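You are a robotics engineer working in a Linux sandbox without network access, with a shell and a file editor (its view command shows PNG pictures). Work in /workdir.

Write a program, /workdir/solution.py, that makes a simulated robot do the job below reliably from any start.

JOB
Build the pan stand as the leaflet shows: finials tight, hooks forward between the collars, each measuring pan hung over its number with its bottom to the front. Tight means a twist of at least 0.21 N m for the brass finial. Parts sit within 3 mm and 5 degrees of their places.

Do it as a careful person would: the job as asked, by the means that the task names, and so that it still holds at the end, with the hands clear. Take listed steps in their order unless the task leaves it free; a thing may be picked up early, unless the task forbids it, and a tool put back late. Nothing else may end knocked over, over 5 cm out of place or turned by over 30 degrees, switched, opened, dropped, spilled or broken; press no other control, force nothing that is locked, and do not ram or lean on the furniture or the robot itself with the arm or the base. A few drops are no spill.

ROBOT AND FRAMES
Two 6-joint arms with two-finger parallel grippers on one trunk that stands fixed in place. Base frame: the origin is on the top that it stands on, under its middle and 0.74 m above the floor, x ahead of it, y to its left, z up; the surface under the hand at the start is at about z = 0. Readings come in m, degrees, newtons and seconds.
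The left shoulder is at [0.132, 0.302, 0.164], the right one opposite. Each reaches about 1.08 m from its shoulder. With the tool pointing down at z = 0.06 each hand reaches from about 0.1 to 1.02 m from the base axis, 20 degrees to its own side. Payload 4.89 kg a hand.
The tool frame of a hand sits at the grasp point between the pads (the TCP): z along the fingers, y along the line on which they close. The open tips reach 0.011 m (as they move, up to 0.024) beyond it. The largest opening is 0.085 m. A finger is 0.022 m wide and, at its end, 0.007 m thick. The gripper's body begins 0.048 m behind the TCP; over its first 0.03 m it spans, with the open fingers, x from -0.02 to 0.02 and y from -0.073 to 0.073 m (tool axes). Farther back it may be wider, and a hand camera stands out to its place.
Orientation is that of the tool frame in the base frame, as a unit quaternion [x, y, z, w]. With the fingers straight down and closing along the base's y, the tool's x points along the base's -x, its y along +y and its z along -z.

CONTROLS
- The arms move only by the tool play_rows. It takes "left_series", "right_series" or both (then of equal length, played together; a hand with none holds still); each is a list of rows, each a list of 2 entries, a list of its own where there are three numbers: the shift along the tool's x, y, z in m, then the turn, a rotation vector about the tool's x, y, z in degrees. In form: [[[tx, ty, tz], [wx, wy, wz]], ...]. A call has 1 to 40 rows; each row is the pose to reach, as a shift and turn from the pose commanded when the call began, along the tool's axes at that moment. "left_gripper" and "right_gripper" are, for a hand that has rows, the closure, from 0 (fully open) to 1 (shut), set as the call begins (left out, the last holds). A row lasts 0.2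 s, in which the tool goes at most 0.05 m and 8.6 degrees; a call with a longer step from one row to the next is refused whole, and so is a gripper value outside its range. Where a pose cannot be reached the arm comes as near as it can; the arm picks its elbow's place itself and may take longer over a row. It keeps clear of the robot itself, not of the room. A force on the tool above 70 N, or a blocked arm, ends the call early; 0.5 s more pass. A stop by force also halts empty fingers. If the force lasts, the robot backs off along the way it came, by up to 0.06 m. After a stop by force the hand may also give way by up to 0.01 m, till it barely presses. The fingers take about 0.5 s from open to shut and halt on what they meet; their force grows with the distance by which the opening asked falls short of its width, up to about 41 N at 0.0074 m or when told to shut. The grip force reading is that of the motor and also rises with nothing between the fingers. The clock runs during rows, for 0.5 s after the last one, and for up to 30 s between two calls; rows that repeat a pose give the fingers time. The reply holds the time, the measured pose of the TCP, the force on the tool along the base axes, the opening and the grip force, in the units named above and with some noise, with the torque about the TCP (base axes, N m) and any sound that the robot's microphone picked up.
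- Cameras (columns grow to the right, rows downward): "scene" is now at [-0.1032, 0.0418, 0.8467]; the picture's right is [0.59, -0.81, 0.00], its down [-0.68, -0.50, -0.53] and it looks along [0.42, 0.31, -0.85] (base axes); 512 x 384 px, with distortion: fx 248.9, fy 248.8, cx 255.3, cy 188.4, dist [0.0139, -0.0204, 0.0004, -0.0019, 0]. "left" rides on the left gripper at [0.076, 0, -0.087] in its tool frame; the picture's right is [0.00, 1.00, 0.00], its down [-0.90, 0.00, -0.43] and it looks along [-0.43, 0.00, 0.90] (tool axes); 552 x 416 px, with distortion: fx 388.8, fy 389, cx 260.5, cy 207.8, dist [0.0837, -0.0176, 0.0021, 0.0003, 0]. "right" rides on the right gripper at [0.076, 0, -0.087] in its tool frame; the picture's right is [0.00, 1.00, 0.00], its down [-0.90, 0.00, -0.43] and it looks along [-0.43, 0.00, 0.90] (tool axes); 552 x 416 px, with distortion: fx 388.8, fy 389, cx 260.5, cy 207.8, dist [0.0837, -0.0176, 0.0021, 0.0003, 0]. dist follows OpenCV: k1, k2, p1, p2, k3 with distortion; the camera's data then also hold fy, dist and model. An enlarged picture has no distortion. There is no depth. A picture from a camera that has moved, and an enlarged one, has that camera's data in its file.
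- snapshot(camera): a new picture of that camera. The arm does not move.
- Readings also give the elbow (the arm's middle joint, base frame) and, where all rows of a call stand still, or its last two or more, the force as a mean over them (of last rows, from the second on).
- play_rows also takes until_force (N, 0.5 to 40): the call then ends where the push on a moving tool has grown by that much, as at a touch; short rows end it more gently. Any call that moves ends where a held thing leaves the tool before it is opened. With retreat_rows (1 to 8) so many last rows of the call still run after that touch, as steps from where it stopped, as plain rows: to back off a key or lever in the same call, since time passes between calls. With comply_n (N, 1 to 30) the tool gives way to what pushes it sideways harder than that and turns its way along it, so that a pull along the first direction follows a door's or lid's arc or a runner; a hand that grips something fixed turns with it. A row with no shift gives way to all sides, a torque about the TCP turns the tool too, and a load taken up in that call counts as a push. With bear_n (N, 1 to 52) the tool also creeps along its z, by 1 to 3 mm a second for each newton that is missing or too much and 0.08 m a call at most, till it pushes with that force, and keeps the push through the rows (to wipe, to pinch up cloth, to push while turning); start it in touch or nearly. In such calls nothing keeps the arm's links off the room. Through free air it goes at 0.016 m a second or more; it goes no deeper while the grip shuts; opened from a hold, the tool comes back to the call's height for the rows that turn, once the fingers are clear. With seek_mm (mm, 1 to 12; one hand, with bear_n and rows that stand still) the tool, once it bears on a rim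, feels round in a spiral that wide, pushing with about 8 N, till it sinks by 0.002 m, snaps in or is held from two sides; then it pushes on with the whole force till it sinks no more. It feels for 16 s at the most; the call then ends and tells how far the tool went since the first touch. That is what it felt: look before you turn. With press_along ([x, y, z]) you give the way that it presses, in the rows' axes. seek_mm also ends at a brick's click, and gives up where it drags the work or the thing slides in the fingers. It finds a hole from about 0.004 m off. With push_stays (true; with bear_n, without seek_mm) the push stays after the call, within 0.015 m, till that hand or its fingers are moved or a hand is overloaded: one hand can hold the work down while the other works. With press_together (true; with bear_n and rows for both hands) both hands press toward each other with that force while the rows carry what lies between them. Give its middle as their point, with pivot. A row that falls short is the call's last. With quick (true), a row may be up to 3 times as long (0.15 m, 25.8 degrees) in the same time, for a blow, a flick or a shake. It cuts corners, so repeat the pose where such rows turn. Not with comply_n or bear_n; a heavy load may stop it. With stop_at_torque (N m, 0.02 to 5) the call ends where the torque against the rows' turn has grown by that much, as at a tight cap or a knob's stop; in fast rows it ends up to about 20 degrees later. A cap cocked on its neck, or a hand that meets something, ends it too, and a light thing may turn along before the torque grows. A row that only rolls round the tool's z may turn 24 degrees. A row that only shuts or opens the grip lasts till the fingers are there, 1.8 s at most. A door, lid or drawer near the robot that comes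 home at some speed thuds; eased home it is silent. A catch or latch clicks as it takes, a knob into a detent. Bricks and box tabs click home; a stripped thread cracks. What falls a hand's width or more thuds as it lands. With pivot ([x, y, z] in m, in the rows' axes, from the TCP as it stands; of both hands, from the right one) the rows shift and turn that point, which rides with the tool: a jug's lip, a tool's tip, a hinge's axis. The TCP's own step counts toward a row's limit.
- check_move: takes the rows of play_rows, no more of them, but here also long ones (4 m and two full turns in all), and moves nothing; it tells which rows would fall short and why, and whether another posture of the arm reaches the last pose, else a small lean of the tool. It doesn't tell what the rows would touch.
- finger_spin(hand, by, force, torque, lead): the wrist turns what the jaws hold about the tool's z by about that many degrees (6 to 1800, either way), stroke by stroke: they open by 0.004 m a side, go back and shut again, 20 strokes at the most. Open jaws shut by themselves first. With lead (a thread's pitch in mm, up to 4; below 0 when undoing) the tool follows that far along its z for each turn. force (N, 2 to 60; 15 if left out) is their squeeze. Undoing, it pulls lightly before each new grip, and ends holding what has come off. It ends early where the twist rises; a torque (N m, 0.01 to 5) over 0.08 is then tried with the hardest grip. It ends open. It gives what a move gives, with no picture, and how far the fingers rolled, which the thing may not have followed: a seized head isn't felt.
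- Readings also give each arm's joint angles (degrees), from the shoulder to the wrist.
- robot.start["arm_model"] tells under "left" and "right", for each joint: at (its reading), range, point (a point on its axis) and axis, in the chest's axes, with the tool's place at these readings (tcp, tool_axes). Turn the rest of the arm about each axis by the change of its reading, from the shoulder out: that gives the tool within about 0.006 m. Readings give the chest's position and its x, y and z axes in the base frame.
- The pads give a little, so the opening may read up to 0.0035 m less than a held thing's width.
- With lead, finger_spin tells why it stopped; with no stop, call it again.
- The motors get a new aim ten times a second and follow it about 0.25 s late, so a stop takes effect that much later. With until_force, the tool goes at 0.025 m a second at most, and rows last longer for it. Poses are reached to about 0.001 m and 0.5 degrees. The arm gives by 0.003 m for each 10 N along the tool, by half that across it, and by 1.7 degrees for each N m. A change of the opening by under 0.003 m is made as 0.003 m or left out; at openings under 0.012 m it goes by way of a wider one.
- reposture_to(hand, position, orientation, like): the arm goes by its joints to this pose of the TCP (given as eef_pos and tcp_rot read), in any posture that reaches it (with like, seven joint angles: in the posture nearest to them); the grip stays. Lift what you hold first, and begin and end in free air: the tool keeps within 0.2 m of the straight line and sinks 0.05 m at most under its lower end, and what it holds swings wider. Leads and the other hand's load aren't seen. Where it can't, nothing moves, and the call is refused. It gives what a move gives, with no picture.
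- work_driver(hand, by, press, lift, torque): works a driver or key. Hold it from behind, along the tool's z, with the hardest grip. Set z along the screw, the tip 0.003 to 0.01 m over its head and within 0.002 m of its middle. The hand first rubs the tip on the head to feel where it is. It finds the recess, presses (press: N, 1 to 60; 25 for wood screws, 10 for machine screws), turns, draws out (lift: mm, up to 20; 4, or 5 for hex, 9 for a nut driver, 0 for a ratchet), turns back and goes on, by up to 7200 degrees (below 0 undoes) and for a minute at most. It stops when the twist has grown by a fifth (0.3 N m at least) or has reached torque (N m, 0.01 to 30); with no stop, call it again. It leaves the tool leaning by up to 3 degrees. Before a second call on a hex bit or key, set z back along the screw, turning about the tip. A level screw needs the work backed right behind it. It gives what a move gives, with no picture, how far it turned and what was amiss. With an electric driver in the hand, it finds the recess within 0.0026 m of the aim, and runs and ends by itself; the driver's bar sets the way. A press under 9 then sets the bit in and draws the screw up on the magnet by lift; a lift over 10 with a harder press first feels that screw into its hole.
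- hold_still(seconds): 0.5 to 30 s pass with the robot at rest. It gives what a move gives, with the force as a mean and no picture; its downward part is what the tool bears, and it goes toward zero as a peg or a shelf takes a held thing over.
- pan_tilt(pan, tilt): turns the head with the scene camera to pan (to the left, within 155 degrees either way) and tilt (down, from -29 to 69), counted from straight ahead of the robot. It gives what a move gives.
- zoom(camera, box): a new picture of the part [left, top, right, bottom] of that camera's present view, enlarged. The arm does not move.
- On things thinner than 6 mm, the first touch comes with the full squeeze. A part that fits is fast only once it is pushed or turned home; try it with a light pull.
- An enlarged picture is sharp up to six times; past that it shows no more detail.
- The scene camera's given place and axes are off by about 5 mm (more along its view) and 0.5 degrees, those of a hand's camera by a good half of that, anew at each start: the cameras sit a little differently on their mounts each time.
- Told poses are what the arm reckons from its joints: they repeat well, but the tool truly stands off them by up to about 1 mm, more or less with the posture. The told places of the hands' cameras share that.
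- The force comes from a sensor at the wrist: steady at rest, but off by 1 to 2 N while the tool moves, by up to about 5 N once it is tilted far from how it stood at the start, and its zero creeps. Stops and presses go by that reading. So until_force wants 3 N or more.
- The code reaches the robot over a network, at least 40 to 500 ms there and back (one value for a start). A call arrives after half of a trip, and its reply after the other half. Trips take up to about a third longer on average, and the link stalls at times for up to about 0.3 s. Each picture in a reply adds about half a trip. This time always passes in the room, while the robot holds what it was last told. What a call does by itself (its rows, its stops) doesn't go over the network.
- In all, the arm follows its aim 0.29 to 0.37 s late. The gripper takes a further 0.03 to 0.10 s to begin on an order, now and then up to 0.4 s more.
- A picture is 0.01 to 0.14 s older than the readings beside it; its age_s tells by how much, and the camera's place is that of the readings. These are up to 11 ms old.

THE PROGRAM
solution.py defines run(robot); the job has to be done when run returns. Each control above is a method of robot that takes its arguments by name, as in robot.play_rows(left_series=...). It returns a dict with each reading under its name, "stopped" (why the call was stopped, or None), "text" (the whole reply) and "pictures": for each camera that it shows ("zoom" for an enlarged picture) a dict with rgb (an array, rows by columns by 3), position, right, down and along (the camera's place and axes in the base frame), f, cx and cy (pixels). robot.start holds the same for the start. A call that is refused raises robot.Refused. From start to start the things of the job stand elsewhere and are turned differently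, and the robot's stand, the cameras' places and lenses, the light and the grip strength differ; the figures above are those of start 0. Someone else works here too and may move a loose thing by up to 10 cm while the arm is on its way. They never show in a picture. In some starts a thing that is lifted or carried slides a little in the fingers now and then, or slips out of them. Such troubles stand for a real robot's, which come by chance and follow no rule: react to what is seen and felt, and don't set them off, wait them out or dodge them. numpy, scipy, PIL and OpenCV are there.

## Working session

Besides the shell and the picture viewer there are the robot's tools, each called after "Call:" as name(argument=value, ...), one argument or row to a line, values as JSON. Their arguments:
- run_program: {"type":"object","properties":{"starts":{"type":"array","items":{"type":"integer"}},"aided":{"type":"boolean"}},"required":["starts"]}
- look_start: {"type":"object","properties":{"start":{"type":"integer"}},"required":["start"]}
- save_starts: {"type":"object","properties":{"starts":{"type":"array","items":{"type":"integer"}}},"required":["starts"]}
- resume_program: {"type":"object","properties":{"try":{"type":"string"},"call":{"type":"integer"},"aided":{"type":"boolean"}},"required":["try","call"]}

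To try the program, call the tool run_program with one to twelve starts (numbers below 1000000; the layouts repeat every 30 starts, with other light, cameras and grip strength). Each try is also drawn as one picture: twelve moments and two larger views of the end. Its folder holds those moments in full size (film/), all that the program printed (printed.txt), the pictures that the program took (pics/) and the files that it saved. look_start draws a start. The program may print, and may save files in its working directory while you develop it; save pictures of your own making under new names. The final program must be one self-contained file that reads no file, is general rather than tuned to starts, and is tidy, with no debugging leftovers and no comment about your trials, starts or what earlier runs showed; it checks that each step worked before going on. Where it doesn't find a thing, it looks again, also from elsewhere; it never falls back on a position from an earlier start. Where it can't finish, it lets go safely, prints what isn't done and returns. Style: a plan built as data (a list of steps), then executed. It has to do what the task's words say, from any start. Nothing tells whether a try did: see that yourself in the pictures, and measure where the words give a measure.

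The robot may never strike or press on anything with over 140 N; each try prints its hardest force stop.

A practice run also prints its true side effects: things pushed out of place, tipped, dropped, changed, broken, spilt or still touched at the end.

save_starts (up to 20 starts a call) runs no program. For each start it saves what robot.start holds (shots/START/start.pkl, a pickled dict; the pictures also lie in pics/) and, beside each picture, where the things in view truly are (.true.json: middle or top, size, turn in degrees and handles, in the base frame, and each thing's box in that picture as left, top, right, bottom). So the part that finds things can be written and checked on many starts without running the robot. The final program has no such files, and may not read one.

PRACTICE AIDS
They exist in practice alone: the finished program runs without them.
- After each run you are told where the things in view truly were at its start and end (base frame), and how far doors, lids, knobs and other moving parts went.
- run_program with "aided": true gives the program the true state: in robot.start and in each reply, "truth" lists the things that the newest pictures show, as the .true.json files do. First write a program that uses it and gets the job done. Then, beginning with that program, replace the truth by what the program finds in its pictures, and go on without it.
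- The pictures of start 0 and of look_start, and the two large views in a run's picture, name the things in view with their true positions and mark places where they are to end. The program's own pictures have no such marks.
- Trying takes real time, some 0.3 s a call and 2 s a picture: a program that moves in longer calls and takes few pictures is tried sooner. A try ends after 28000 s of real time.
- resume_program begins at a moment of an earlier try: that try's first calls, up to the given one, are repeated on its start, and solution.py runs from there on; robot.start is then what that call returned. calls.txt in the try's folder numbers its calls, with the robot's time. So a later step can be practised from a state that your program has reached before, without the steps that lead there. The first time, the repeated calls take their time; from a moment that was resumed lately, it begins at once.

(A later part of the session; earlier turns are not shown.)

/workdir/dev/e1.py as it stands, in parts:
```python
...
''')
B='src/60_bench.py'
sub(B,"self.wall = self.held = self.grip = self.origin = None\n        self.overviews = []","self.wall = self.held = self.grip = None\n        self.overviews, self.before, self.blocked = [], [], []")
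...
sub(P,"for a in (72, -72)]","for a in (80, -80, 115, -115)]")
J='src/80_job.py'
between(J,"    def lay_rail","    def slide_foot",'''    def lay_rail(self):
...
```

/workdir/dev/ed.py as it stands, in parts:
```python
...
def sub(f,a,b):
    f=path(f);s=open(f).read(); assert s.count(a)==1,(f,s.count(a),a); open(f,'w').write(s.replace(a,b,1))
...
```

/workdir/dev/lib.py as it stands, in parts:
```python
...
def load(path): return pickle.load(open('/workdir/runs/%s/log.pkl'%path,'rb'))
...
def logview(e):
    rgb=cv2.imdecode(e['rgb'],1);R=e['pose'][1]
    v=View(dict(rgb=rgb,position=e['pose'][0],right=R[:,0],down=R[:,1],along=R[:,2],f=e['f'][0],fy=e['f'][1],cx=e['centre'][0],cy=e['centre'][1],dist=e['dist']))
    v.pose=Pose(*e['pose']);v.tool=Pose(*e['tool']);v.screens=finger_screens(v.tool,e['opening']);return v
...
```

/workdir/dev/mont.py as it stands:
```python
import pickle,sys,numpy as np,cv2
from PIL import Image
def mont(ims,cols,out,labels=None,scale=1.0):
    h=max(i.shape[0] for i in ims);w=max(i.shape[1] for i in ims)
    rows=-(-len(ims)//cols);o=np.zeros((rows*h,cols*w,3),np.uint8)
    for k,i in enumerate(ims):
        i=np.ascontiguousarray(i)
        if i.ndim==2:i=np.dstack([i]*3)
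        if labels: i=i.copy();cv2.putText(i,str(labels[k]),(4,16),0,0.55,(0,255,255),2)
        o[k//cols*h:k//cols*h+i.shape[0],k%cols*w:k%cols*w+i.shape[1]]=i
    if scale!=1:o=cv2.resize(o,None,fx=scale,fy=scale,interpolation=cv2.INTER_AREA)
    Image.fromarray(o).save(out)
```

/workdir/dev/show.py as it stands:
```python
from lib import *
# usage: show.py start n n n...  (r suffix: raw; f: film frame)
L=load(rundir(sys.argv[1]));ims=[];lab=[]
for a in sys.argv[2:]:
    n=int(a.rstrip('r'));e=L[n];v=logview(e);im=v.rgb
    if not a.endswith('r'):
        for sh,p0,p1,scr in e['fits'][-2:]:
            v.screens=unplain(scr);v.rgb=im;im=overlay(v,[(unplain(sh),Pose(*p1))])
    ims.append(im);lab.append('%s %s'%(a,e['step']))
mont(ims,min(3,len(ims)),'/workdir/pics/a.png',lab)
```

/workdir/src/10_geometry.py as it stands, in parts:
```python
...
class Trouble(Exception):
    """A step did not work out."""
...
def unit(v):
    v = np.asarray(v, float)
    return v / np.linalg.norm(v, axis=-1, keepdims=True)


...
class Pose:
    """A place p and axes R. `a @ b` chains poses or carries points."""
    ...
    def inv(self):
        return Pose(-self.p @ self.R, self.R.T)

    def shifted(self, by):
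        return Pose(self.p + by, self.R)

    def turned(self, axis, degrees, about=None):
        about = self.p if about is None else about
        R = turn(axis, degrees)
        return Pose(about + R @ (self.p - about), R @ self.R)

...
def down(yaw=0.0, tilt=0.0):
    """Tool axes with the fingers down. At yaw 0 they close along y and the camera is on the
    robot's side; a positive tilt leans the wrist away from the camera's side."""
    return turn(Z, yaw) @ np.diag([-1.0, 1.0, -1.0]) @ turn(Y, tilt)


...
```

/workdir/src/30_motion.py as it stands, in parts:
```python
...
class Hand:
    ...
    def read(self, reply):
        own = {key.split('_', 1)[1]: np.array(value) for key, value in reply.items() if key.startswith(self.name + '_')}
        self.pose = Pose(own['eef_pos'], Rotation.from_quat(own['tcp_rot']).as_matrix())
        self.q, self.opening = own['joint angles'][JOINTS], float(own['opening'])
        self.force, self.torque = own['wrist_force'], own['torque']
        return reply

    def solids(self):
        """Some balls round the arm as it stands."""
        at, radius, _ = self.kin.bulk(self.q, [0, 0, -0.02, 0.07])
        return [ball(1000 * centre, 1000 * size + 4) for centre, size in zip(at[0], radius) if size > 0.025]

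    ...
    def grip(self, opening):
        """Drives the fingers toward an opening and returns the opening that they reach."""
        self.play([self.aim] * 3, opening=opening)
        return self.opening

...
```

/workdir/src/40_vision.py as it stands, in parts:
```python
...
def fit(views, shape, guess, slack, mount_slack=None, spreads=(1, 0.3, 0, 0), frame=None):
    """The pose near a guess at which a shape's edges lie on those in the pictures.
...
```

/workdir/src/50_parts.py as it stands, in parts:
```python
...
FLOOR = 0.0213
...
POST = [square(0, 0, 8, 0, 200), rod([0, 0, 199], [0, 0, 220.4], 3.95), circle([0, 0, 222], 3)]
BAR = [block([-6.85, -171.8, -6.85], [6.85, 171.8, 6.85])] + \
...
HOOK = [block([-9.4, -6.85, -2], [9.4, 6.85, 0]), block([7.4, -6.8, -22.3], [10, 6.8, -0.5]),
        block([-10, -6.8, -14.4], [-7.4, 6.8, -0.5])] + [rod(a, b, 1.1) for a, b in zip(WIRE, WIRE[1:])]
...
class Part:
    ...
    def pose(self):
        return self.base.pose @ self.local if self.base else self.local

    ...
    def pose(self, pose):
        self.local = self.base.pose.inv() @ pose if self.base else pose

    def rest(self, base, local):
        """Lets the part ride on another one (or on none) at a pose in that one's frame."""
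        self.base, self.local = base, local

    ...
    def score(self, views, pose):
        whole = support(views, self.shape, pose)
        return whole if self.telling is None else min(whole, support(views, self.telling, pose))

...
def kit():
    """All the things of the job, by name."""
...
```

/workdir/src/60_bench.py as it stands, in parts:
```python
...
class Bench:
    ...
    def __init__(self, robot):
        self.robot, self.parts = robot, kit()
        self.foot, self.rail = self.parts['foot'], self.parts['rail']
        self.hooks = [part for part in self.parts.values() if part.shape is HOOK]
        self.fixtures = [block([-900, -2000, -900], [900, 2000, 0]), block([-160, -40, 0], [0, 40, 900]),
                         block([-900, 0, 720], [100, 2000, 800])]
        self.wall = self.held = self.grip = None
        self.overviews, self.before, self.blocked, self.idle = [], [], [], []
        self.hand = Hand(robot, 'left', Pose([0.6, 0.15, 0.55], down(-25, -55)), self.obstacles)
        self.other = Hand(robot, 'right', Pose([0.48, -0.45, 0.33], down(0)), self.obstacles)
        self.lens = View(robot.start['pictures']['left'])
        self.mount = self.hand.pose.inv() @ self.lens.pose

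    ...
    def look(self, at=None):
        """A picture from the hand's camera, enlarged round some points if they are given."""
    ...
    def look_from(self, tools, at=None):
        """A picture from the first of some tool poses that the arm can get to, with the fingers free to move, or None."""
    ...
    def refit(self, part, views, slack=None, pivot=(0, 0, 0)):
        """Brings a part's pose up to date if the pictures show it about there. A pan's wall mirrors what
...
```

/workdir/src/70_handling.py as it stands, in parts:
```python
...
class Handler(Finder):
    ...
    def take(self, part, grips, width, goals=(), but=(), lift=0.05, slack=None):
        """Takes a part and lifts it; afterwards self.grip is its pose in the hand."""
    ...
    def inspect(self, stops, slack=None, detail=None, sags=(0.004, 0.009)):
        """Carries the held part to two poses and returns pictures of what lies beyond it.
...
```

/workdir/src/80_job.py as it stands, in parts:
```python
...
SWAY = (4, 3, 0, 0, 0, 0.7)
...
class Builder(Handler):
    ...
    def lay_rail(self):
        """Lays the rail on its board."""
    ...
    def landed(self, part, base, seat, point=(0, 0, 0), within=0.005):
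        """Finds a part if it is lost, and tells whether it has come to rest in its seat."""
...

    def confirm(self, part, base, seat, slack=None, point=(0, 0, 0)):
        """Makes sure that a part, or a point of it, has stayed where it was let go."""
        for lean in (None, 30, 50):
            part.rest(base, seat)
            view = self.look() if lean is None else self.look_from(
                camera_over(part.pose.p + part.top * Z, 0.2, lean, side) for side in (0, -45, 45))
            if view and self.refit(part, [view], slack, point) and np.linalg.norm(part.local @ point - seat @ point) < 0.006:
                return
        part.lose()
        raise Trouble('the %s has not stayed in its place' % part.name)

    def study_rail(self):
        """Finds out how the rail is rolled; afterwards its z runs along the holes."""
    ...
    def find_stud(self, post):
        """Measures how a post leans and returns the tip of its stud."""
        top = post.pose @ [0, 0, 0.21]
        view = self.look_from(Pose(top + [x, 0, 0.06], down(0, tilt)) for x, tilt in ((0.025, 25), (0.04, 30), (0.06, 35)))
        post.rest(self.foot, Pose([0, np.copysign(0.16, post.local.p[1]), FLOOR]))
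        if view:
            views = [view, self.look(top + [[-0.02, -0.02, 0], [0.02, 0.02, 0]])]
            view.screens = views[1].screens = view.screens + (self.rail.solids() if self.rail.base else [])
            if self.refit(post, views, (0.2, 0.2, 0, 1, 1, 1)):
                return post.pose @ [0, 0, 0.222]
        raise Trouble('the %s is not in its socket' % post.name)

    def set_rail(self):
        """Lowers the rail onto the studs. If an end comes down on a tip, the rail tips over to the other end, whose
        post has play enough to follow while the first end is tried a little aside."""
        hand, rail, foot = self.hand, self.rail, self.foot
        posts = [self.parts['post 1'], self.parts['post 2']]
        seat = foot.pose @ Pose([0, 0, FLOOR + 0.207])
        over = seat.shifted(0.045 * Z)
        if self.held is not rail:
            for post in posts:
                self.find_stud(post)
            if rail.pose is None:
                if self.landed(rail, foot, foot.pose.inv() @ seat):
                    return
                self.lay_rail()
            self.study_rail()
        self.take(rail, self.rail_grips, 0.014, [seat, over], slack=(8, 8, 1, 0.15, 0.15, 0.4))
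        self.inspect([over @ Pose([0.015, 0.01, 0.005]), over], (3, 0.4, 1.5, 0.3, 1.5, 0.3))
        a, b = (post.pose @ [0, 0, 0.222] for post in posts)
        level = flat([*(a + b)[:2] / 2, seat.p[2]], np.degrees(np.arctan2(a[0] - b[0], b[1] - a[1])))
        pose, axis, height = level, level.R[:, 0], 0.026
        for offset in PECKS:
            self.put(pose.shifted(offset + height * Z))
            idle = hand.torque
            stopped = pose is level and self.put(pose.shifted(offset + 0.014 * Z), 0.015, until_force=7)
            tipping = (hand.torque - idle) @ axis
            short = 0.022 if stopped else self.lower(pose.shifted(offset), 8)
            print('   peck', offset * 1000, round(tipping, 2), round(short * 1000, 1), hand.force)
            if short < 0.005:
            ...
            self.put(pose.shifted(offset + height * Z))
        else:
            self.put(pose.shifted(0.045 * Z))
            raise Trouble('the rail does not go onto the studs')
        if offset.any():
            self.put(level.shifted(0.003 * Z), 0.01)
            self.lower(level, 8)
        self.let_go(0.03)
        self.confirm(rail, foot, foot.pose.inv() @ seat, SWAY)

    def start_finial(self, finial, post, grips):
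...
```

View /workdir/pics/a.png

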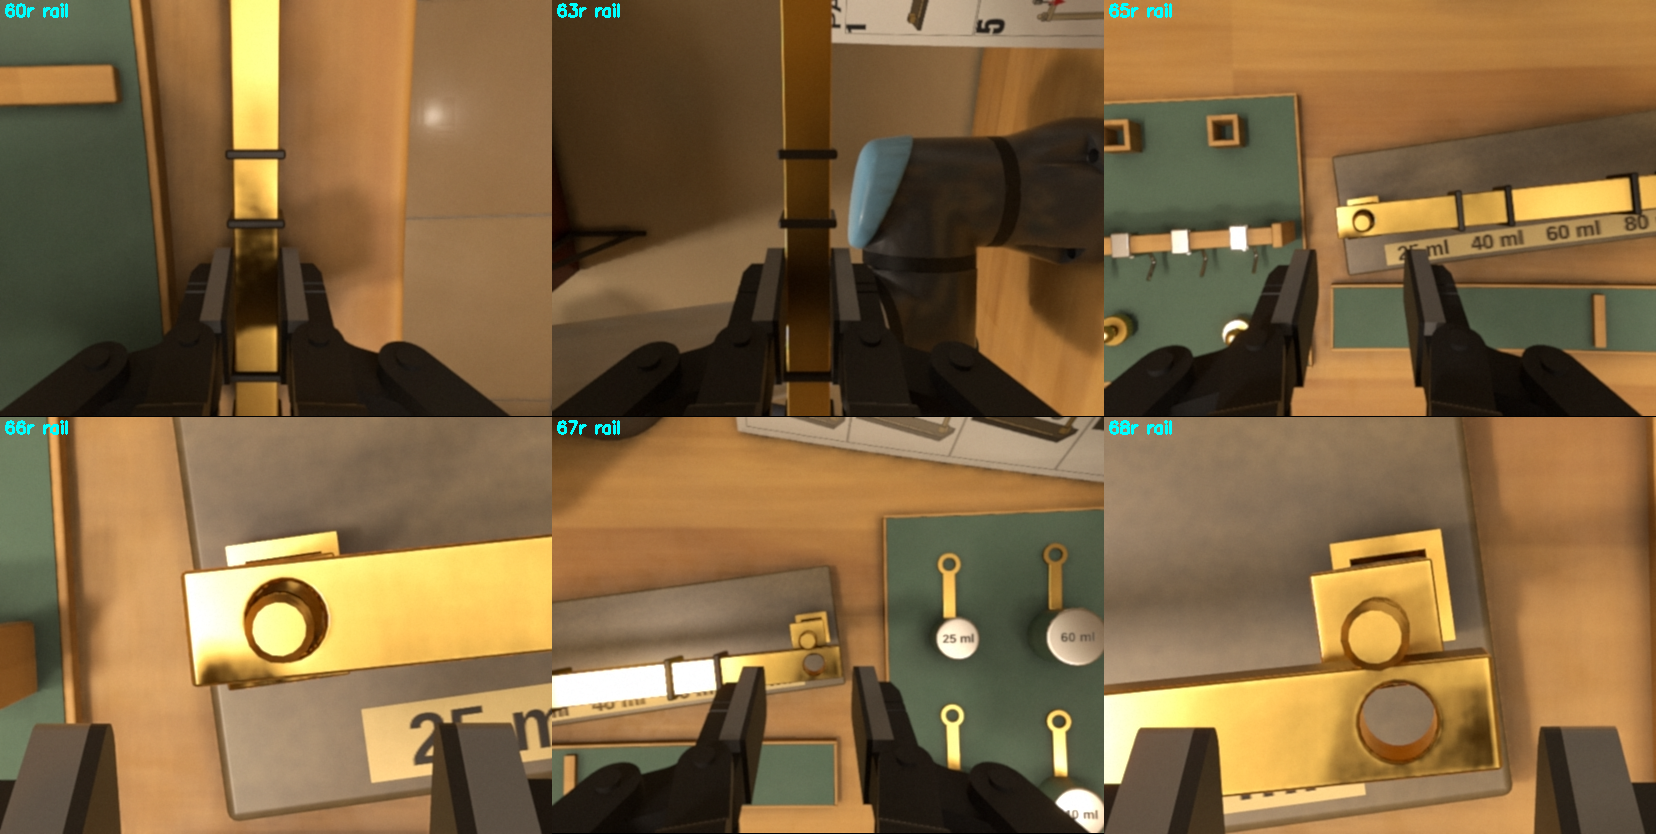

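```bash
cd /workdir/dev; cp -r ../src src_bak8; cat ed.py; python3 - <<'E'
from ed import *
F='80_job.py'
sub(F,'''        """Measures how a post leans and returns the tip of its stud."""
        top = post.pose @ [0, 0, 0.21]
        view = self.look_from(Pose(top + [x, 0, 0.06], down(0, tilt)) for x, tilt in ((0.025, 25), (0.04, 30), (0.06, 35)))
        post.rest(self.foot, Pose([0, np.copysign(0.16, post.local.p[1]), FLOOR]))
        if view:
            views = [view, self.look(top + [[-0.02, -0.02, 0], [0.02, 0.02, 0]])]
            view.screens = views[1].screens = view.screens + (self.rail.solids() if self.rail.base else [])
            if self.refit(post, views, (0.2, 0.2, 0, 1, 1, 1)):
                return post.pose @ [0, 0, 0.222]
        raise Trouble('the %s is not in its socket' % post.name)
''','''        """Measures how a post leans and returns the pictures of its top."""
        top = post.pose @ [0, 0, 0.21]
        view = self.look_from(Pose(top + [x, 0, 0.06], down(0, tilt)) for x, tilt in ((0.025, 25), (0.04, 30), (0.06, 35)))
        post.rest(self.foot, Pose([0, np.copysign(0.16, post.local.p[1]), FLOOR]))
        if view:
            views, fingers = [view, self.look(top + [[-0.02, -0.02, 0], [0.02, 0.02, 0]])], view.screens
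            view.screens = views[1].screens = fingers + (self.rail.solids() if self.rail.base else [])
            if self.refit(post, views, (0.2, 0.2, 0, 1, 1, 1)):
                view.screens = views[1].screens = fingers
                return views
        raise Trouble('the %s is not in its socket' % post.name)

    def rail_is_on(self):
        """Looks at both studs and tells whether they come through the holes of the rail."""
        rail = self.rail
        views = [view for post in self.posts for view in self.find_stud(post)]
        if rail.base is None:
            return False
        swings = [rail.pose.turned(Z, yaw, post.pose.p) for post in self.posts for yaw in (-2.2, 2.2)]
        poses = [fit(views, BAR, guess, (3, 3, 1, 0.3, 0, 1)) for guess in [rail.pose] + swings]
        rail.pose = max(poses, key=lambda pose: rail.score(views, pose))
        studs = np.abs([rail.pose.inv() @ post.pose @ [0, 0, 0.207] for post in self.posts])
        print('   studs', np.round(studs * 1000, 1).tolist(), [round(rail.score(views, pose), 2) for pose in poses])
        return rail.score(views, rail.pose) > rail.enough and np.abs(studs - [0, 0.16, 0]).max() < 0.004
''')
sub(F,'''        posts = [self.parts['post 1'], self.parts['post 2']]
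        seat = foot.pose @ Pose([0, 0, FLOOR + 0.207])
        over = seat.shifted(0.045 * Z)
        if self.held is not rail:
            for post in posts:
                self.find_stud(post)
            if rail.pose is None:
                if self.landed(rail, foot, foot.pose.inv() @ seat):
                    return
                self.lay_rail()
            self.study_rail()
        self.take(rail, self.rail_grips, 0.014, [seat, over], slack=(8, 8, 1, 0.15, 0.15, 0.4))
        self.inspect([over @ Pose([0.015, 0.01, 0.005]), over], (3, 0.4, 1.5, 0.3, 1.5, 0.3))
        a, b = (post.pose @ [0, 0, 0.222] for post in posts)
''','''        seat = foot.pose @ Pose([0, 0, FLOOR + 0.207])
        over = seat.shifted(0.045 * Z)
        if self.held is not rail:
            if rail.pose is None and not self.landed(rail, foot, foot.pose.inv() @ seat, within=0.012):
                self.lay_rail()
            if self.rail_is_on():
                return
            if rail.base is None:
                self.study_rail()
        self.take(rail, self.rail_grips, 0.014, [seat, over], slack=(8, 8, 1, 0.15, 0.15, 0.4))
        self.inspect([over @ Pose([0.015, 0.01, 0.005]), over], (3, 0.4, 1.5, 0.3, 0, 0.3))
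        # Its rounded edges make the rail look a little farther from the camera than it is.
        self.grip = self.grip.shifted(0.0014 * unit(self.mount.p - self.grip.p))
        a, b = (post.pose @ [0, 0, 0.222] for post in self.posts)
''')
sub(F,'''        self.confirm(rail, foot, foot.pose.inv() @ seat, SWAY)
''','''        self.confirm(rail, foot, foot.pose.inv() @ seat, SWAY, within=0.012)
        if not self.rail_is_on():
            raise Trouble('a stud does not come through the rail')
''')
sub(F,'''    def confirm(self, part, base, seat, slack=None, point=(0, 0, 0)):''','''    def confirm(self, part, base, seat, slack=None, point=(0, 0, 0), within=0.006):''')
sub(F,'''np.linalg.norm(part.local @ point - seat @ point) < 0.006:''','''np.linalg.norm(part.local @ point - seat @ point) < within:''')
sub('60_bench.py','''        self.hooks = [part for part in self.parts.values() if part.shape is HOOK]
''','''        self.posts, self.hooks = ([part for part in self.parts.values() if part.shape is shape] for shape in (POST, HOOK))
''')
E
grep -n "def turned" -A6 ../src/10_geometry.py; grep -n "def shifted" -A3 ../src/10_geometry.py; grep -n "__repr__\|__str__" -A5 ../src/10_geometry.py
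cat > r4.py <<'E'
from lib import *
for run in ['044_start%d'%s for s in (5,17,23,28,95,107,113,118,1,2)]:
    L=load(run);views=[logview(e) for e in L[-4:]];rail=kit()['rail'];P={k:Pose(*v) for k,v in L[-1]['parts'].items()}
    P['post 2']=Pose(*L[-1]['fits'][0][2]);posts=[P['post 1'],P['post 2']];t=time.time()
    swings=[P['rail'].turned(Z,yaw,p.p) for p in posts for yaw in (-2.2,2.2)]
    poses=[fit(views,BAR,g,(3,3,1,0.3,0,1)) for g in [P['rail']]+swings];sc=[rail.score(views,p) for p in poses];p=poses[int(np.argmax(sc))]
    print(run,np.round(sc,2),np.round([(p.inv()@q@[0,0,0.207])*1000 for q in posts],1).tolist(),'%.1fs'%(time.time()-t))
E
python3 r4.py
```

```text
import os
def path(f): return '/workdir/'+f if '/' in f else '/workdir/src/%s.py'%f
def sub(f,a,b):
    f=path(f);s=open(f).read(); assert s.count(a)==1,(f,s.count(a),a); open(f,'w').write(s.replace(a,b,1))
def between(f,a,b,new):
    f=path(f);s=open(f).read();i=s.index(a);j=len(s) if b is None else s.index(b,i+1);open(f,'w').write(s[:i]+new+s[j:])
61:    def turned(self, axis, degrees, about=None):
62-        about = self.p if about is None else about
63-        R = turn(axis, degrees)
64-        return Pose(about + R @ (self.p - about), R @ self.R)
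65-
66-    def nudged(self, by):
67-        """Shifted by by[:3] (mm) and turned by by[3:] (degrees), both in its own axes."""
58:    def shifted(self, by):
59-        return Pose(self.p + by, self.R)
60-
61-    def turned(self, axis, degrees, about=None):
87:    def __repr__(self):
88-        turns = Rotation.from_matrix(self.R).as_euler('ZYX', degrees=True)
89-        return '%s mm %s deg' % (np.round(self.p * 1000, 1), np.round(turns, 2))
90-
91-
92-def flat(p, yaw=0.0):
044_start5 [0.76 0.28 0.76 0.77 0.29] [[-0.1, -161.0, 1.9], [-1.0, 159.5, 1.3]] 0.9s
044_start17 [0.67 0.67 0.25 0.16 0.27] [[0.5, -160.5, 0.9], [-10.7, 158.6, 0.8]] 0.9s
044_start23 [0.69 0.69 0.26 0.69 0.31] [[1.0, -160.4, 0.5], [-11.0, 157.6, 0.9]] 0.9s
044_start28 [0.75 0.72 0.73 0.25 0.75] [[0.1, -159.1, 0.7], [-1.0, 161.0, 1.6]] 0.9s
044_start95 [0.64 0.64 0.23 0.66 0.27] [[1.6, -160.0, 0.9], [-10.8, 158.4, 1.3]] 0.9s
044_start107 [0.74 0.74 0.77 0.26 0.73] [[0.2, -159.4, 0.6], [-0.1, 161.2, 1.2]] 0.9s
044_start113 [0.71 0.73 0.23 0.73 0.71] [[-0.5, -160.6, 0.8], [-0.5, 159.5, 1.0]] 0.9s
044_start118 [0.67 0.67 0.15 0.15 0.68] [[-0.6, -159.4, 2.8], [-0.7, 161.0, 2.5]] 0.9s
044_start1 [0.69 0.73 0.61 0.53 0.69] [[-1.2, -161.0, 2.2], [0.3, 159.0, -0.2]] 1.0s
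044_start2 [0.69 0.68 0.71 0.69 0.69] [[-0.0, -160.2, 0.5], [0.6, 161.0, 1.4]] 1.0sTraceback (most recent call last):
  File "<stdin>", line 3, in <module>
  File "/workdir/dev/ed.py", line 4, in sub
    f=path(f);s=open(f).read(); assert s.count(a)==1,(f,s.count(a),a); open(f,'w').write(s.replace(a,b,1))
                ~~~~^^^
FileNotFoundError: [Errno 2] No such file or directory: '/workdir/src/80_job.py.py'
```

```bash
cd /workdir/dev; python3 - <<'E'
from ed import *
F='80_job'
sub(F,'''        """Measures how a post leans and returns the tip of its stud."""''','''        """Measures how a post leans and returns the pictures of its top."""''')
sub(F,'''            views = [view, self.look(top + [[-0.02, -0.02, 0], [0.02, 0.02, 0]])]
            view.screens = views[1].screens = view.screens + (self.rail.solids() if self.rail.base else [])
            if self.refit(post, views, (0.2, 0.2, 0, 1, 1, 1)):
                return post.pose @ [0, 0, 0.222]
        raise Trouble('the %s is not in its socket' % post.name)
''','''            views, fingers = [view, self.look(top + [[-0.02, -0.02, 0], [0.02, 0.02, 0]])], view.screens
            view.screens = views[1].screens = fingers + (self.rail.solids() if self.rail.base else [])
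            if self.refit(post, views, (0.2, 0.2, 0, 1, 1, 1)):
                view.screens = views[1].screens = fingers
                return views
        raise Trouble('the %s is not in its socket' % post.name)

    def rail_is_on(self):
        """Looks at both studs and tells whether they come through the holes of the rail."""
        rail, views = self.rail, [view for post in self.posts for view in self.find_stud(post)]
        if rail.base is None or not self.refit(rail, views, (4, 3, 0, 0, 0, 1.5)):
            return False
        studs = np.array([rail.pose.inv() @ post.pose @ [0, 0, 0.207] for post in self.posts])
        print('   studs', np.round(studs * 1000, 1).tolist())
        return np.abs(np.abs(studs[:, :2]) - [0, 0.16]).max() < 0.0045
''')
sub(F,'''        posts = [self.parts['post 1'], self.parts['post 2']]
        seat = foot.pose @ Pose([0, 0, FLOOR + 0.207])
        over = seat.shifted(0.045 * Z)
        if self.held is not rail:
            for post in posts:
                self.find_stud(post)
            if rail.pose is None:
                if self.landed(rail, foot, foot.pose.inv() @ seat):
                    return
                self.lay_rail()
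            self.study_rail()
        self.take(rail, self.rail_grips, 0.014, [seat, over], slack=(8, 8, 1, 0.15, 0.15, 0.4))
        self.inspect([over @ Pose([0.015, 0.01, 0.005]), over], (3, 0.4, 1.5, 0.3, 1.5, 0.3))
        a, b = (post.pose @ [0, 0, 0.222] for post in posts)
''','''        seat = foot.pose @ Pose([0, 0, FLOOR + 0.207])
        over = seat.shifted(0.045 * Z)
        if self.held is not rail:
            if rail.pose is None and not self.landed(rail, foot, foot.pose.inv() @ seat, within=0.012):
                self.lay_rail()
            if self.rail_is_on():
                return
            if rail.base is None:
                self.study_rail()
        self.take(rail, self.rail_grips, 0.014, [seat, over], slack=(8, 8, 1, 0.15, 0.15, 0.4))
        self.inspect([over @ Pose([0.015, 0.01, 0.005]), over], (3, 0.4, 1.5, 0.3, 0, 0.3))
        # Its rounded edges make the rail look a little farther from the camera than it is.
        self.grip = self.grip.shifted(0.0014 * unit(self.mount.p - self.grip.p))
        a, b = (post.pose @ [0, 0, 0.222] for post in self.posts)
''')
sub(F,'''        self.confirm(rail, foot, foot.pose.inv() @ seat, SWAY)
''','''        self.confirm(rail, foot, foot.pose.inv() @ seat, SWAY, within=0.012)
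        if not self.rail_is_on():
            raise Trouble('a stud does not come through the rail')
''')
sub(F,'''    def confirm(self, part, base, seat, slack=None, point=(0, 0, 0)):''','''    def confirm(self, part, base, seat, slack=None, point=(0, 0, 0), within=0.006):''')
sub(F,'''np.linalg.norm(part.local @ point - seat @ point) < 0.006:''','''np.linalg.norm(part.local @ point - seat @ point) < within:''')
sub('60_bench','''        self.hooks = [part for part in self.parts.values() if part.shape is HOOK]
''','''        self.posts, self.hooks = ([part for part in self.parts.values() if part.shape is shape] for shape in (POST, HOOK))
''')
E
cat ../src/65_finding.py; grep -n "^== 13" -A40 ../runs/044_start23/notes.txt | grep -v "refit\|peck\|touch$" | cut -c1-200;  grep -n "^== 5" -A60 ../runs/044_start23/notes.txt | grep -v "refit\|peck\|touch$" | cut -c1-200 | head -30
```

```text
# ---------------------------------------------------------------- finding what has fallen or been moved

def tumble(part, views, point):
    """Poses, any way up and near a point, at which a part's edges lie on those in some pictures."""
    cell, poses = 0.001 if part.size < 0.04 else 0.002, []
    yaws, sights = np.arange(0, 360, np.degrees(3.4 * cell / part.size)), part.sights()
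    for view in views[:2]:
        frame = Pose(point, onto(Z, view.pose.p - point))
        scanner = Scanner([view], frame, 0.018 + 0.25 * part.size, part.size, cell)
        found = [scanner.scan(part.shape, yaws, 1, Pose(R=onto(way, Z)) @ Pose(-part.middle))[0] for way in sights]
        guesses = []
        for _, guess in sorted(found, key=lambda pair: -pair[0]):
            if len(guesses) < 14 and all(guess.gap(other)[1] > 20 for other in guesses):
                guesses.append(guess)
        poses += [fit(views, part.shape, guess, (2, 2, 9, 7, 7, 0.12 / part.size), spreads=(1, 0.3, 0),
                      frame=Pose(guess @ part.middle, frame.R)) for guess in guesses]
    poses = sorted((part.unshifted(views, pose) for pose in poses), key=lambda pose: -part.score(views, pose))
    return [fit(views, part.shape, pose, (2, 2, 2, 4, 4, 4), spreads=(0.6, 0.3, 0, 0), frame=Pose(pose @ part.middle))
            for pose in poses[:7]]


class Finder(Bench):

    def loose(self, but=None):
        """The parts of the stand, bar the foot, whose places are known."""
        return [part for part in self.parts.values() if part.lies and part.pose is not None and part is not but]

    def look_round(self):
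        """Takes pictures of the whole table, to tell later what has changed on it."""
        first, last = (self.parts[name].pose.p[1] for name in ('hook board', 'pan board'))
        points = np.linspace([self.wall + 0.63, last, 0], [self.wall + 0.63, first - 0.1, 0], 6)
        self.hand.grip(FULL_OPENING)
        views = [self.look_from(camera_over(point, distance, lean) for lean in (9 + 11 * (k % 2), 28, 0) for distance in (0.42, 0.37))
                 for k, point in enumerate(points)]
        self.before = [view for view in views if view]

    def review(self, views):
        """Notes which of the things on the table have been knocked aside."""
        for part in self.parts.values():
            if part.pose is not None and part.base is None and part.cell > 0.001 and angle(part.pose.R[:, 2], Z) < 5:
                old = part.pose
                if self.refit(part, views) or self.spot(part, views, old.p, 0.08 if part.lies else 0.04):
                    part.pose = part.pose if np.dot(old.gap(part.pose), [1, 0.001]) > 0.003 else old

    def changes(self, part):
        """Takes those pictures anew; returns them and the places where something of a part's size has turned up,
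        each with whether that is plain to see."""
        xs, ys = np.arange(0.12, self.wall + 0.82, 0.003), np.arange(-0.3, 1.15, 0.003)
        grid = np.stack(np.meshgrid(xs, ys, [0], indexing='ij'), -1)[:, :, 0]
        grid[..., 2] = self.floor(grid) + 0.013
        self.hand.grip(FULL_OPENING)
        pairs = [(old, view) for old in self.before for view in [self.look_from([old.tool])] if view]
        views, news, seen = [view for _, view in pairs], np.zeros(grid.shape[:2]), np.zeros(grid.shape[:2])
        bodies = [other.pose @ other.skin for other in self.loose(part)]
        self.review(views)
        bodies += [other.pose @ other.skin for other in self.loose(part)]
        for old, view in pairs:
            fingers = [screen.edges(view.pose.p, 0.02)[:, :3] for screen in view.screens]
            pixels, bare = view.project(grid), view.bare(bodies + fingers)
            news += view.inside(pixels) * view.sample(cv2.blur(view.news(old) * bare, (3, 3)), pixels)
            seen += view.inside(pixels) * view.sample(bare, pixels)
        news, places = news / (seen + 0.5), []
        for _ in range(4):
            place = grid[np.unravel_index(cv2.GaussianBlur(news, (0, 0), min(part.size, 0.06) / 0.006).argmax(), news.shape)]
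            for _ in range(6):
                near = np.linalg.norm(grid - place, axis=2) < 1.15 * part.size + 0.005
                place = np.average(grid[near], 0, news[near] + 1e-9)
            print('   change', place, round(news[near].sum(), 1))
            if news[near].sum() > 5:
                places.append((place, news[near].sum() > 18))
            news[near] = 0
        return views, places

    def study(self, part, point):
        """The score and the pose of a part near a point, any way up or in a likely pose, from pictures from three sides."""
        near, views = max(0.19, 2.3 * part.size), []
        screens = [solid for other in self.loose(part) for solid in other.solids()] + self.parts['hook board'].solids()[1:]
        leans = [(0, 0)] + list(itertools.product((30, 15, 45), (-70, 70, 0, -35, 35, -120, 120)))
        tools = [camera_over(point, distance, *lean, roll) for distance in sorted({near, max(near, 0.3), 0.41})
                 for lean in leans for roll in (0, 60, -60)]
        tools.sort(key=lambda tool: any(screen.hides(point[None], tool @ CAMERA.p)[0] for screen in screens))
        self.hand.grip(FULL_OPENING)
        for _ in range(3):
            view = self.look_from((tool for tool in tools if all(angle(tool @ CAMERA.p - point, view.pose.p - point) > 24 for view in views)),
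                                  point + 0.4 * near * np.array([X, Y, -X, -Y]))
            if view:
                view.screens += screens
                views.append(view)

        def merit(pose, likely):
            gap = leeway(self.obstacles([part]), pose @ part.skin)
            taken = any(np.linalg.norm(pose @ part.middle - other.pose @ other.middle) < 0.012 for other in self.loose(part))
            odd = 0.15 * (gap > 0.005) + 0.3 * (gap < -0.004)
            shown = 1 - np.mean([np.any([screen.hides(pose @ part.skin, view.pose.p) for screen in screens], 0) for view in views])
            return part.score(views, pose) * min(shown / 0.55, 1) + (0.05 if likely else -odd) - taken, pose

        if len(views) < 2:
            return 0, None
        seeds = [pose for pose in part.likely if np.linalg.norm(pose @ part.middle - point) < 0.05]
        fits = [merit(fit(views, part.shape, pose, (4, 6, 3, 4, 6, 4), frame=Pose(pose @ part.middle)), True) for pose in seeds]
        for rise, enough in ((0, 0.55), (0.025, 0.4)):
            if not any(score > enough for score, _ in fits):
                fits += [merit(pose, False) for pose in tumble(part, views, point + rise * Z)]
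        return max(fits, key=lambda pair: pair[0])

    def accept(self, part, pose):
        """Notes a pose, with the part's x upward or else forward if it is alike all round, and trued if it lies flat."""
        middle, R = pose @ part.middle, max(pose.R @ part.likes, key=lambda R: R[:, 0] @ [0.2, 0, 1])
        if part.size < 0.1 and angle(R[:, 2], Z) < 4:
            R = onto(R[:, 2], Z) @ R
        part.rest(None, Pose(middle - R @ part.middle, R))

    def locate(self, part, hint=None):
        """Finds a part again: near a hinted pose, where the table has changed, where it was or was to go, or round about."""
        def places():
            if hint is not None:
                part.likely.insert(0, hint)
                yield hint @ part.middle, True
            views[:], changed = self.changes(part)
            yield from changed
            yield from ((pose @ part.middle, False) for pose in part.likely if pose is not hint)
            if part.origin is not None and part.cell > 0.001 and self.spot(part, views, part.origin.p, 0.16):
                yield part.pose @ part.middle, False

        best, views = (0, None), []
        part.lose()
        for place, plain in places():
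            part.lose()
            score, pose = self.study(part, place)
            if score > max(best[0], 0.33 if plain else 0.43):
                best = score, pose
            if best[0] > 0.43:
                break
        if best[1] is None:
            raise Trouble('the %s is not to be found' % part.name)
        self.accept(part, best[1])
        self.before = views or self.before
115:== 13 rail #246 t=527
118-   rail 0.55 [533.4 453.4   8.9] mm [-0.83 -0.07  0.05] deg [0.05213925425721386, 0.5292895484207956]
143-   move left rail [532.6 454.1   8.4] mm [ 106.25  -89.7  -107.19] deg tool [534.5 389.   27.5] mm [ -90.94    0.   -179.91] deg to [479.5 416.4  25. ] mm [ -0.41 -90.     0.  ] deg tool [479.  35
146-   short 0.0024559358339803217 [ 0.2  0.6 -1.8]
147-rail: the fingers did not get round the rail
148:== 13 rail #318 t=643
151-   rail 0.46 [480.3 414.4  25.9] mm [-0.16  0.25 -0.01] deg [0.05081149916453283, 0.39679702960869995]
155-   inspect 122 [0.58 0.11 0.07 0.58] [-0.6 -0.5 -0.4] mm [ 1.96  0.02 -0.2 ] deg
28:== 5 clearing the site #24 t=76
29-   foot [278.8 406.2   0. ] mm [-2.25  0.    0.  ] deg site [346.3 406.2   0. ] mm [2.75 0.   0.  ] deg wall -0.23599999999999982 mount [ 1.4  1.7 -0.7] mm [ 0.13 -0.05 -0.24] deg
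30-== 6 foot #24 t=76
39-== 7 looking round #48 t=126
40-== 8 post 1 #61 t=146
44-   inspect 27 [0.72 0.72 0.35 0.36 0.15 0.21 0.72] [-0.   0.5 -2.2] mm [-0.05  0.31  0.  ] deg
47-== 9 foot #81 t=183
48-== 10 looking round #81 t=183
49-== 11 post 2 #96 t=207
53-   inspect 40 [0.29 0.29 0.07 0.18 0.39 0.43 0.13 0.18 0.28 0.26 0.11 0.12 0.3  0.24 0.14 0.07 0.28 0.4  0.21 0.16 0.25 0.29 0.11 0.09 0.11 0.37 0.1  0.12 0.25 0.36 0.11 0.15 0.12 0.11 0.15 0.12 0.
57-post 2: the post 2 has not stayed in its place
58-== 11 post 2 #121 t=261
70-   change [0.386  0.5604 0.0256] 195.0
71-   change [0.3324 0.0358 0.0249] 64.8
72-   change [0.2514 0.5481 0.013 ] 11.9
73-   change [0.5376 0.0838 0.014 ] 0.4
74-   changes 44 TRUE(396 560 43 t104) TRUE(350 246 132 t0)
75-   study post 2 [386. 560.  26.] [50, 51, 52] 0.74 [488.  568.8  19.6] mm [-85.08   0.19  75.59] deg up [-0.    0.97  0.25] mid [383. 560.  47.] TRUE(396 560 43 t104)
81-   inspect 60 [0.37 0.32 0.27 0.22 0.28 0.16 0.37] [-2.7  0.5 -0.3] mm [0.03 0.38 0.  ] deg
```

```bash
cd /workdir/dev; sed -n '53,57p;116,152p' ../runs/044_start23/notes.txt | cut -c1-230; python3 show.py 044_start23 40 41r 43r 90 91 92
```

```text
   inspect 40 [0.29 0.29 0.07 0.18 0.39 0.43 0.13 0.18 0.28 0.26 0.11 0.12 0.3  0.24 0.14 0.07 0.28 0.4  0.21 0.16 0.25 0.29 0.11 0.09 0.11 0.37 0.1  0.12 0.25 0.36 0.11 0.15 0.12 0.11 0.15 0.12 0.43] [ 34.8  20.3 -54.6] mm [ 3.01
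   refit post 2 [41] 0.24 FAILED [-0.   5.3  0. ] mm [ 1.59 -2.11 -0.73] deg
   refit post 2 [42] 0.19 FAILED [0.1 5.3 0. ] mm [ 1.49 -0.78  0.56] deg
   refit post 2 [43] 0.30 FAILED [-0.4  6.3  0. ] mm [1.87 0.19 1.61] deg
post 2: the post 2 has not stayed in its place
   refit post 1 [83, 84] 0.80  [-0.   0.1  0. ] mm [-0.1   0.02 -0.04] deg
   refit post 2 [85, 86] 0.79  [-0.   0.1  0. ] mm [ 0.14 -0.01 -0.05] deg
   rail 0.55 [533.4 453.4   8.9] mm [-0.83 -0.07  0.05] deg [0.05213925425721386, 0.5292895484207956]
   refit rail [93] 0.66  [-0.8 -0.7  0.4] mm [-0.01 -0.   -0.02] deg
   refit rail [94] 0.57  [-0.1  0.3 -0.1] mm [-0.02 -0.01  0.01] deg
   refit rail [93, 94] 0.61  [-0.1 -0.1  0. ] mm [-0.06 -0.02 -0.  ] deg
   #266 play_rows | stopped in row 7 (left hand): touch
   refit rail [95] 0.61  [-0.3  0.1 -0.1] mm [-0.03 -0.   -0.  ] deg
   refit rail [96] 0.59  [ 0.1  0.1 -0.1] mm [-0.02  0.01  0.06] deg
   refit rail [95, 96] 0.59  [-0.2 -0.   0. ] mm [-0.05  0.   -0.03] deg
   #273 play_rows | stopped in row 7 (left hand): touch
   refit rail [97] 0.62  [-0.4 -0.4  0.1] mm [ 0.01 -0.   -0.1 ] deg
   refit rail [98] 0.60  [ 0.4  0.1 -0.1] mm [ 0.06 -0.    0.16] deg
   refit rail [97, 98] 0.60  [-0.1 -0.   0. ] mm [ 0.07  0.01 -0.05] deg
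   #280 play_rows | stopped in row 8 (left hand): touch
   refit rail [99] 0.61  [-0.2  0.3  0.2] mm [ 0.01 -0.    0.01] deg
   refit rail [100] 0.62  [ 0.4 -0.1 -0.3] mm [ 0.05 -0.    0.05] deg
   refit rail [99, 100] 0.62  [0.1 0.1 0.1] mm [ 0.05 -0.    0.  ] deg
   #287 play_rows | stopped in row 7 (left hand): touch
   refit rail [101] 0.68  [ 0.  -0.1  0. ] mm [ 0.06 -0.   -0.12] deg
   refit rail [102] 0.62  [-0.  -0.1  0. ] mm [ 0.05 -0.    0.1 ] deg
   refit rail [101, 102] 0.65  [-0.1  0.  -0. ] mm [ 0.09 -0.01 -0.07] deg
   #294 play_rows | stopped in row 8 (left hand): touch
   refit rail [103] 0.65  [0.2 1.3 0.3] mm [ 0.02  0.   -0.11] deg
   refit rail [104] 0.67  [0.1 0.1 0.2] mm [ 0.04 -0.    0.  ] deg
   refit rail [103, 104] 0.66  [ 0.1 -0.2 -0.1] mm [0.05 0.02 0.  ] deg
   #301 play_rows | stopped in row 8 (left hand): touch
   move left rail [532.6 454.1   8.4] mm [ 106.25  -89.7  -107.19] deg tool [534.5 389.   27.5] mm [ -90.94    0.   -179.91] deg to [479.5 416.4  25. ] mm [ -0.41 -90.     0.  ] deg tool [479.  351.3  43.8] mm [ -90.41    0.29 -18
   #307 play_rows | stopped in row 8 (left hand): touch
   #316 play_rows | stopped in row 8 (left hand): touch
   short 0.0024559358339803217 [ 0.2  0.6 -1.8]
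rail: the fingers did not get round the rail
== 13 rail #318 t=643
   refit post 1 [107, 108] 0.76  [-0.  0.  0.] mm [ 0.15  0.01 -0.02] deg
   refit post 2 [109, 110] 0.80  [-0. -0.  0.] mm [ 0.    0.02 -0.07] deg
   rail 0.46 [480.3 414.4  25.9] mm [-0.16  0.25 -0.01] deg [0.05081149916453283, 0.39679702960869995]
   refit rail [117] 0.58  [-1.5  0.1  0.6] mm [ 0.03 -0.   -0.14] deg
```

View /workdir/pics/a.png

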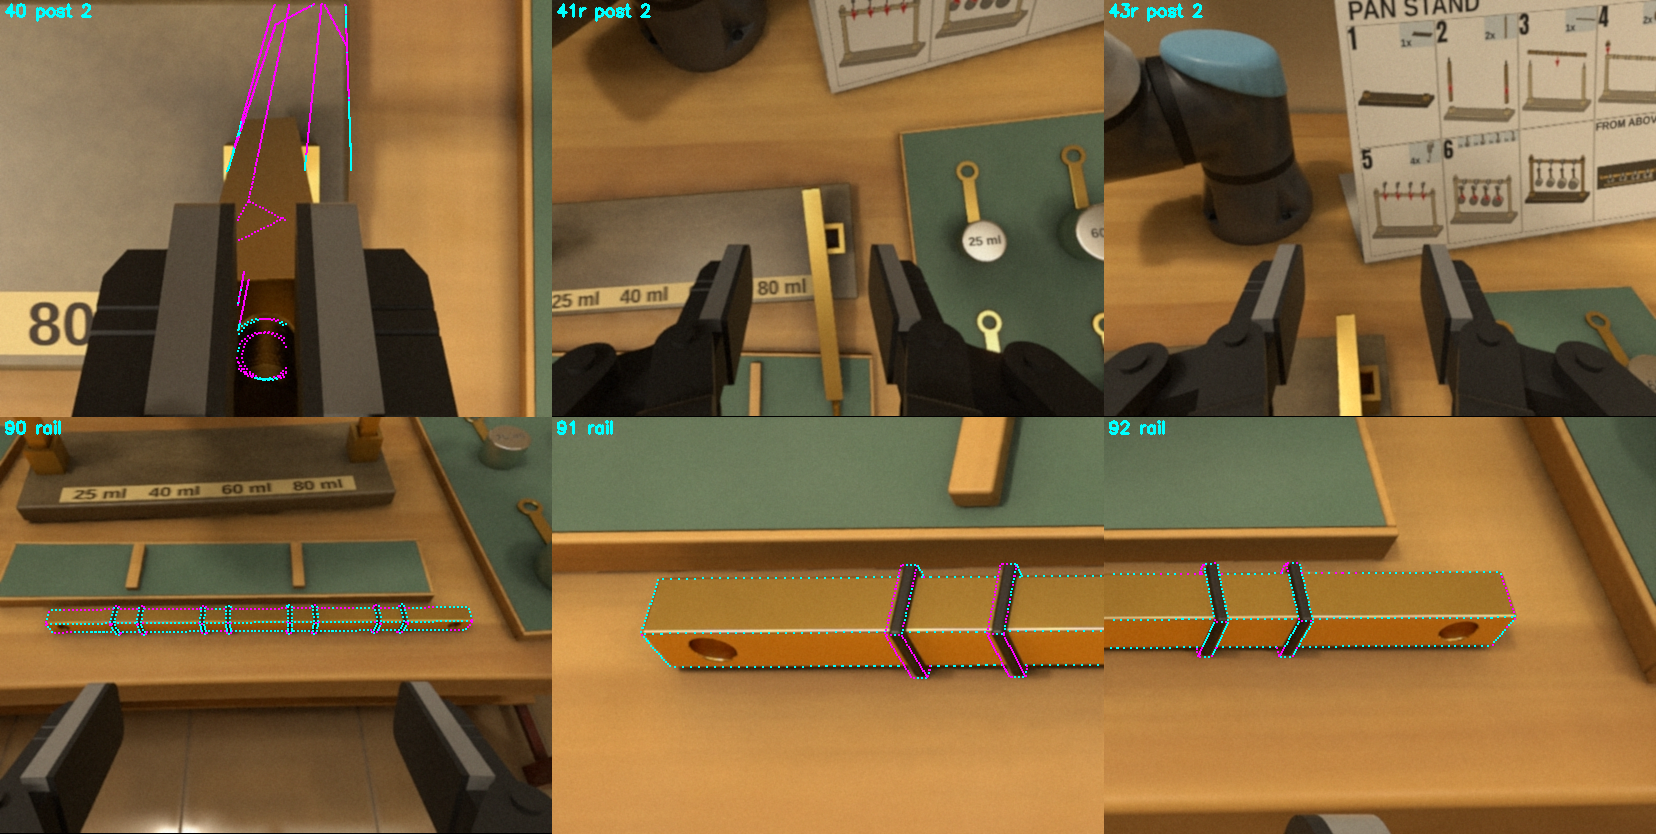

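```bash
cd /workdir; for f in runs/03[4-9]*/notes.txt runs/04*/notes.txt; do awk -v F=$(basename $(dirname $f)) '/^== /{s=$3} /^   inspect/{if(s=="post"){n=split($0,a," "); if(n>30){m=$0; sub(/inspect [0-9]* \[[^]]*\]/,"",m); print F,$2,m; c=4}}} c>0&&!/inspect/&&!/touch$/{print "     ",substr($0,1,110);c--; if(/^==/)c=0}' $f; done | sed 's/  */ /g' | cut -c1-150
```

```text
044_start23 40 [ 34.8 20.3 -54.6] mm [ 3.01 -9.34 4.83] deg
 refit post 2 [41] 0.24 FAILED [-0. 5.3 0. ] mm [ 1.59 -2.11 -0.73] deg
 refit post 2 [42] 0.19 FAILED [0.1 5.3 0. ] mm [ 1.49 -0.78 0.56] deg
 refit post 2 [43] 0.30 FAILED [-0.4 6.3 0. ] mm [1.87 0.19 1.61] deg
 post 2: the post 2 has not stayed in its place
```

```bash
cd /workdir; for f in runs/0[2-4]*/notes.txt; do awk -v F=$(basename $(dirname $f)) '/^== /{s=$3} /^   inspect/{if(s=="post"){m=$0; sub(/.*inspect [0-9]* \[[^]]*\]/,"",m); gsub(/[][]/," ",m); split(m,a," "); if(a[3]<-7||a[1]>7||a[1]<-7){print F,$2,m; c=1}}} c>0&&/refit|post [12]:/{print "     ",substr($0,1,70);c--}' $f; done | sed 's/  */ /g' | cut -c1-150; grep -l "inspect.*post\|" /dev/null; cd dev; python3 show.py 044_start23 37r 38r 39r
```

```text
034_start98 40 15.6 -0. 2.9 mm 0.02 -3.31 -0.04 deg
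 post 2: the post 2 does not go into its place
036_start123 36 0.4 0.3 -28.7 mm 0.12 0.16 0.06 deg
 refit post 2 [37] 0.79 [-0.9 0. 0. ] mm [ 0.71 0.29 -0.04] deg
037_start138 34 0. 0.2 -42.5 mm -0.06 -0.35 -0. deg
 refit post 1 [35] 0.72 [-0.2 0.1 0. ] mm [-0.16 0.01 0.1 ] deg
037_start148 28 -0.2 0.9 -17.5 mm -0.05 0.23 0.17 deg
 refit post 2 [29] 0.73 [-0.4 -0.4 0. ] mm [ 0.63 -0.08 -0.05] deg
038_start155 55 -0.7 -0.1 -12.9 mm -0.09 0.36 -0.02 deg
 refit post 2 [56] 0.78 [-1.6 -0.1 0. ] mm [-0.1 0.33 0.05] deg
039_start157 28 -1.3 0.7 -11.6 mm -0.17 0.53 0.09 deg
 refit post 1 [29] 0.62 [-1.7 0.7 0. ] mm [0.55 0.79 0.23] deg
044_start23 40 34.8 20.3 -54.6 mm 3.01 -9.34 4.83 deg
 refit post 2 [41] 0.24 FAILED [-0. 5.3 0. ] mm [ 1.59 -2.11 -0.7
```

View /workdir/pics/a.png

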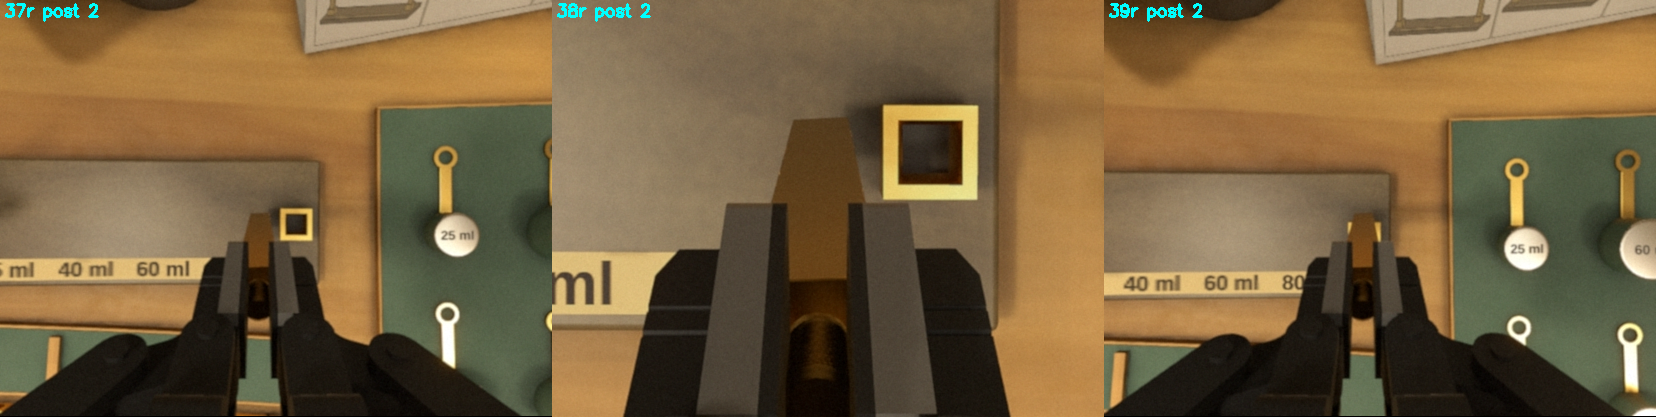

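```bash
cd /workdir/dev; cat > r5.py <<'E'
from lib import *
import subprocess
for f in sorted(glob.glob('/workdir/runs/0[2-4]*/notes.txt')):
    t=open(f).read()
    if 'post' not in t or not any(w in t for w in ('post 1:','post 2:','-42.5','-28.7')): continue
    run=f.split('/')[-2]
    try: L=load(run)
    except Exception: continue
    for n,e in enumerate(L):
        if e['held'] and 'post' in e['held'] and e['opening']<0.0125 and e['fits']: print(run,n,round(e['opening'],4),len(e['fits']))
E
python3 r5.py
```

```text
034_start98 37 0.0071 1
034_start98 38 0.0071 1
034_start98 39 0.0071 5
034_start98 40 0.0071 5
034_start98 43 0.0071 4
034_start98 44 0.0071 4
037_start138 29 0.0076 6
037_start138 30 0.0076 6
037_start138 31 0.0076 1
037_start138 32 0.0076 1
037_start138 33 0.0076 7
037_start138 34 0.0076 7
037_start144 29 0.0072 6
037_start144 30 0.0072 6
037_start144 33 0.0072 6
037_start144 34 0.0072 6
044_start23 37 0.0076 1
044_start23 38 0.0076 1
044_start23 39 0.0076 12
044_start23 40 0.0076 12
```

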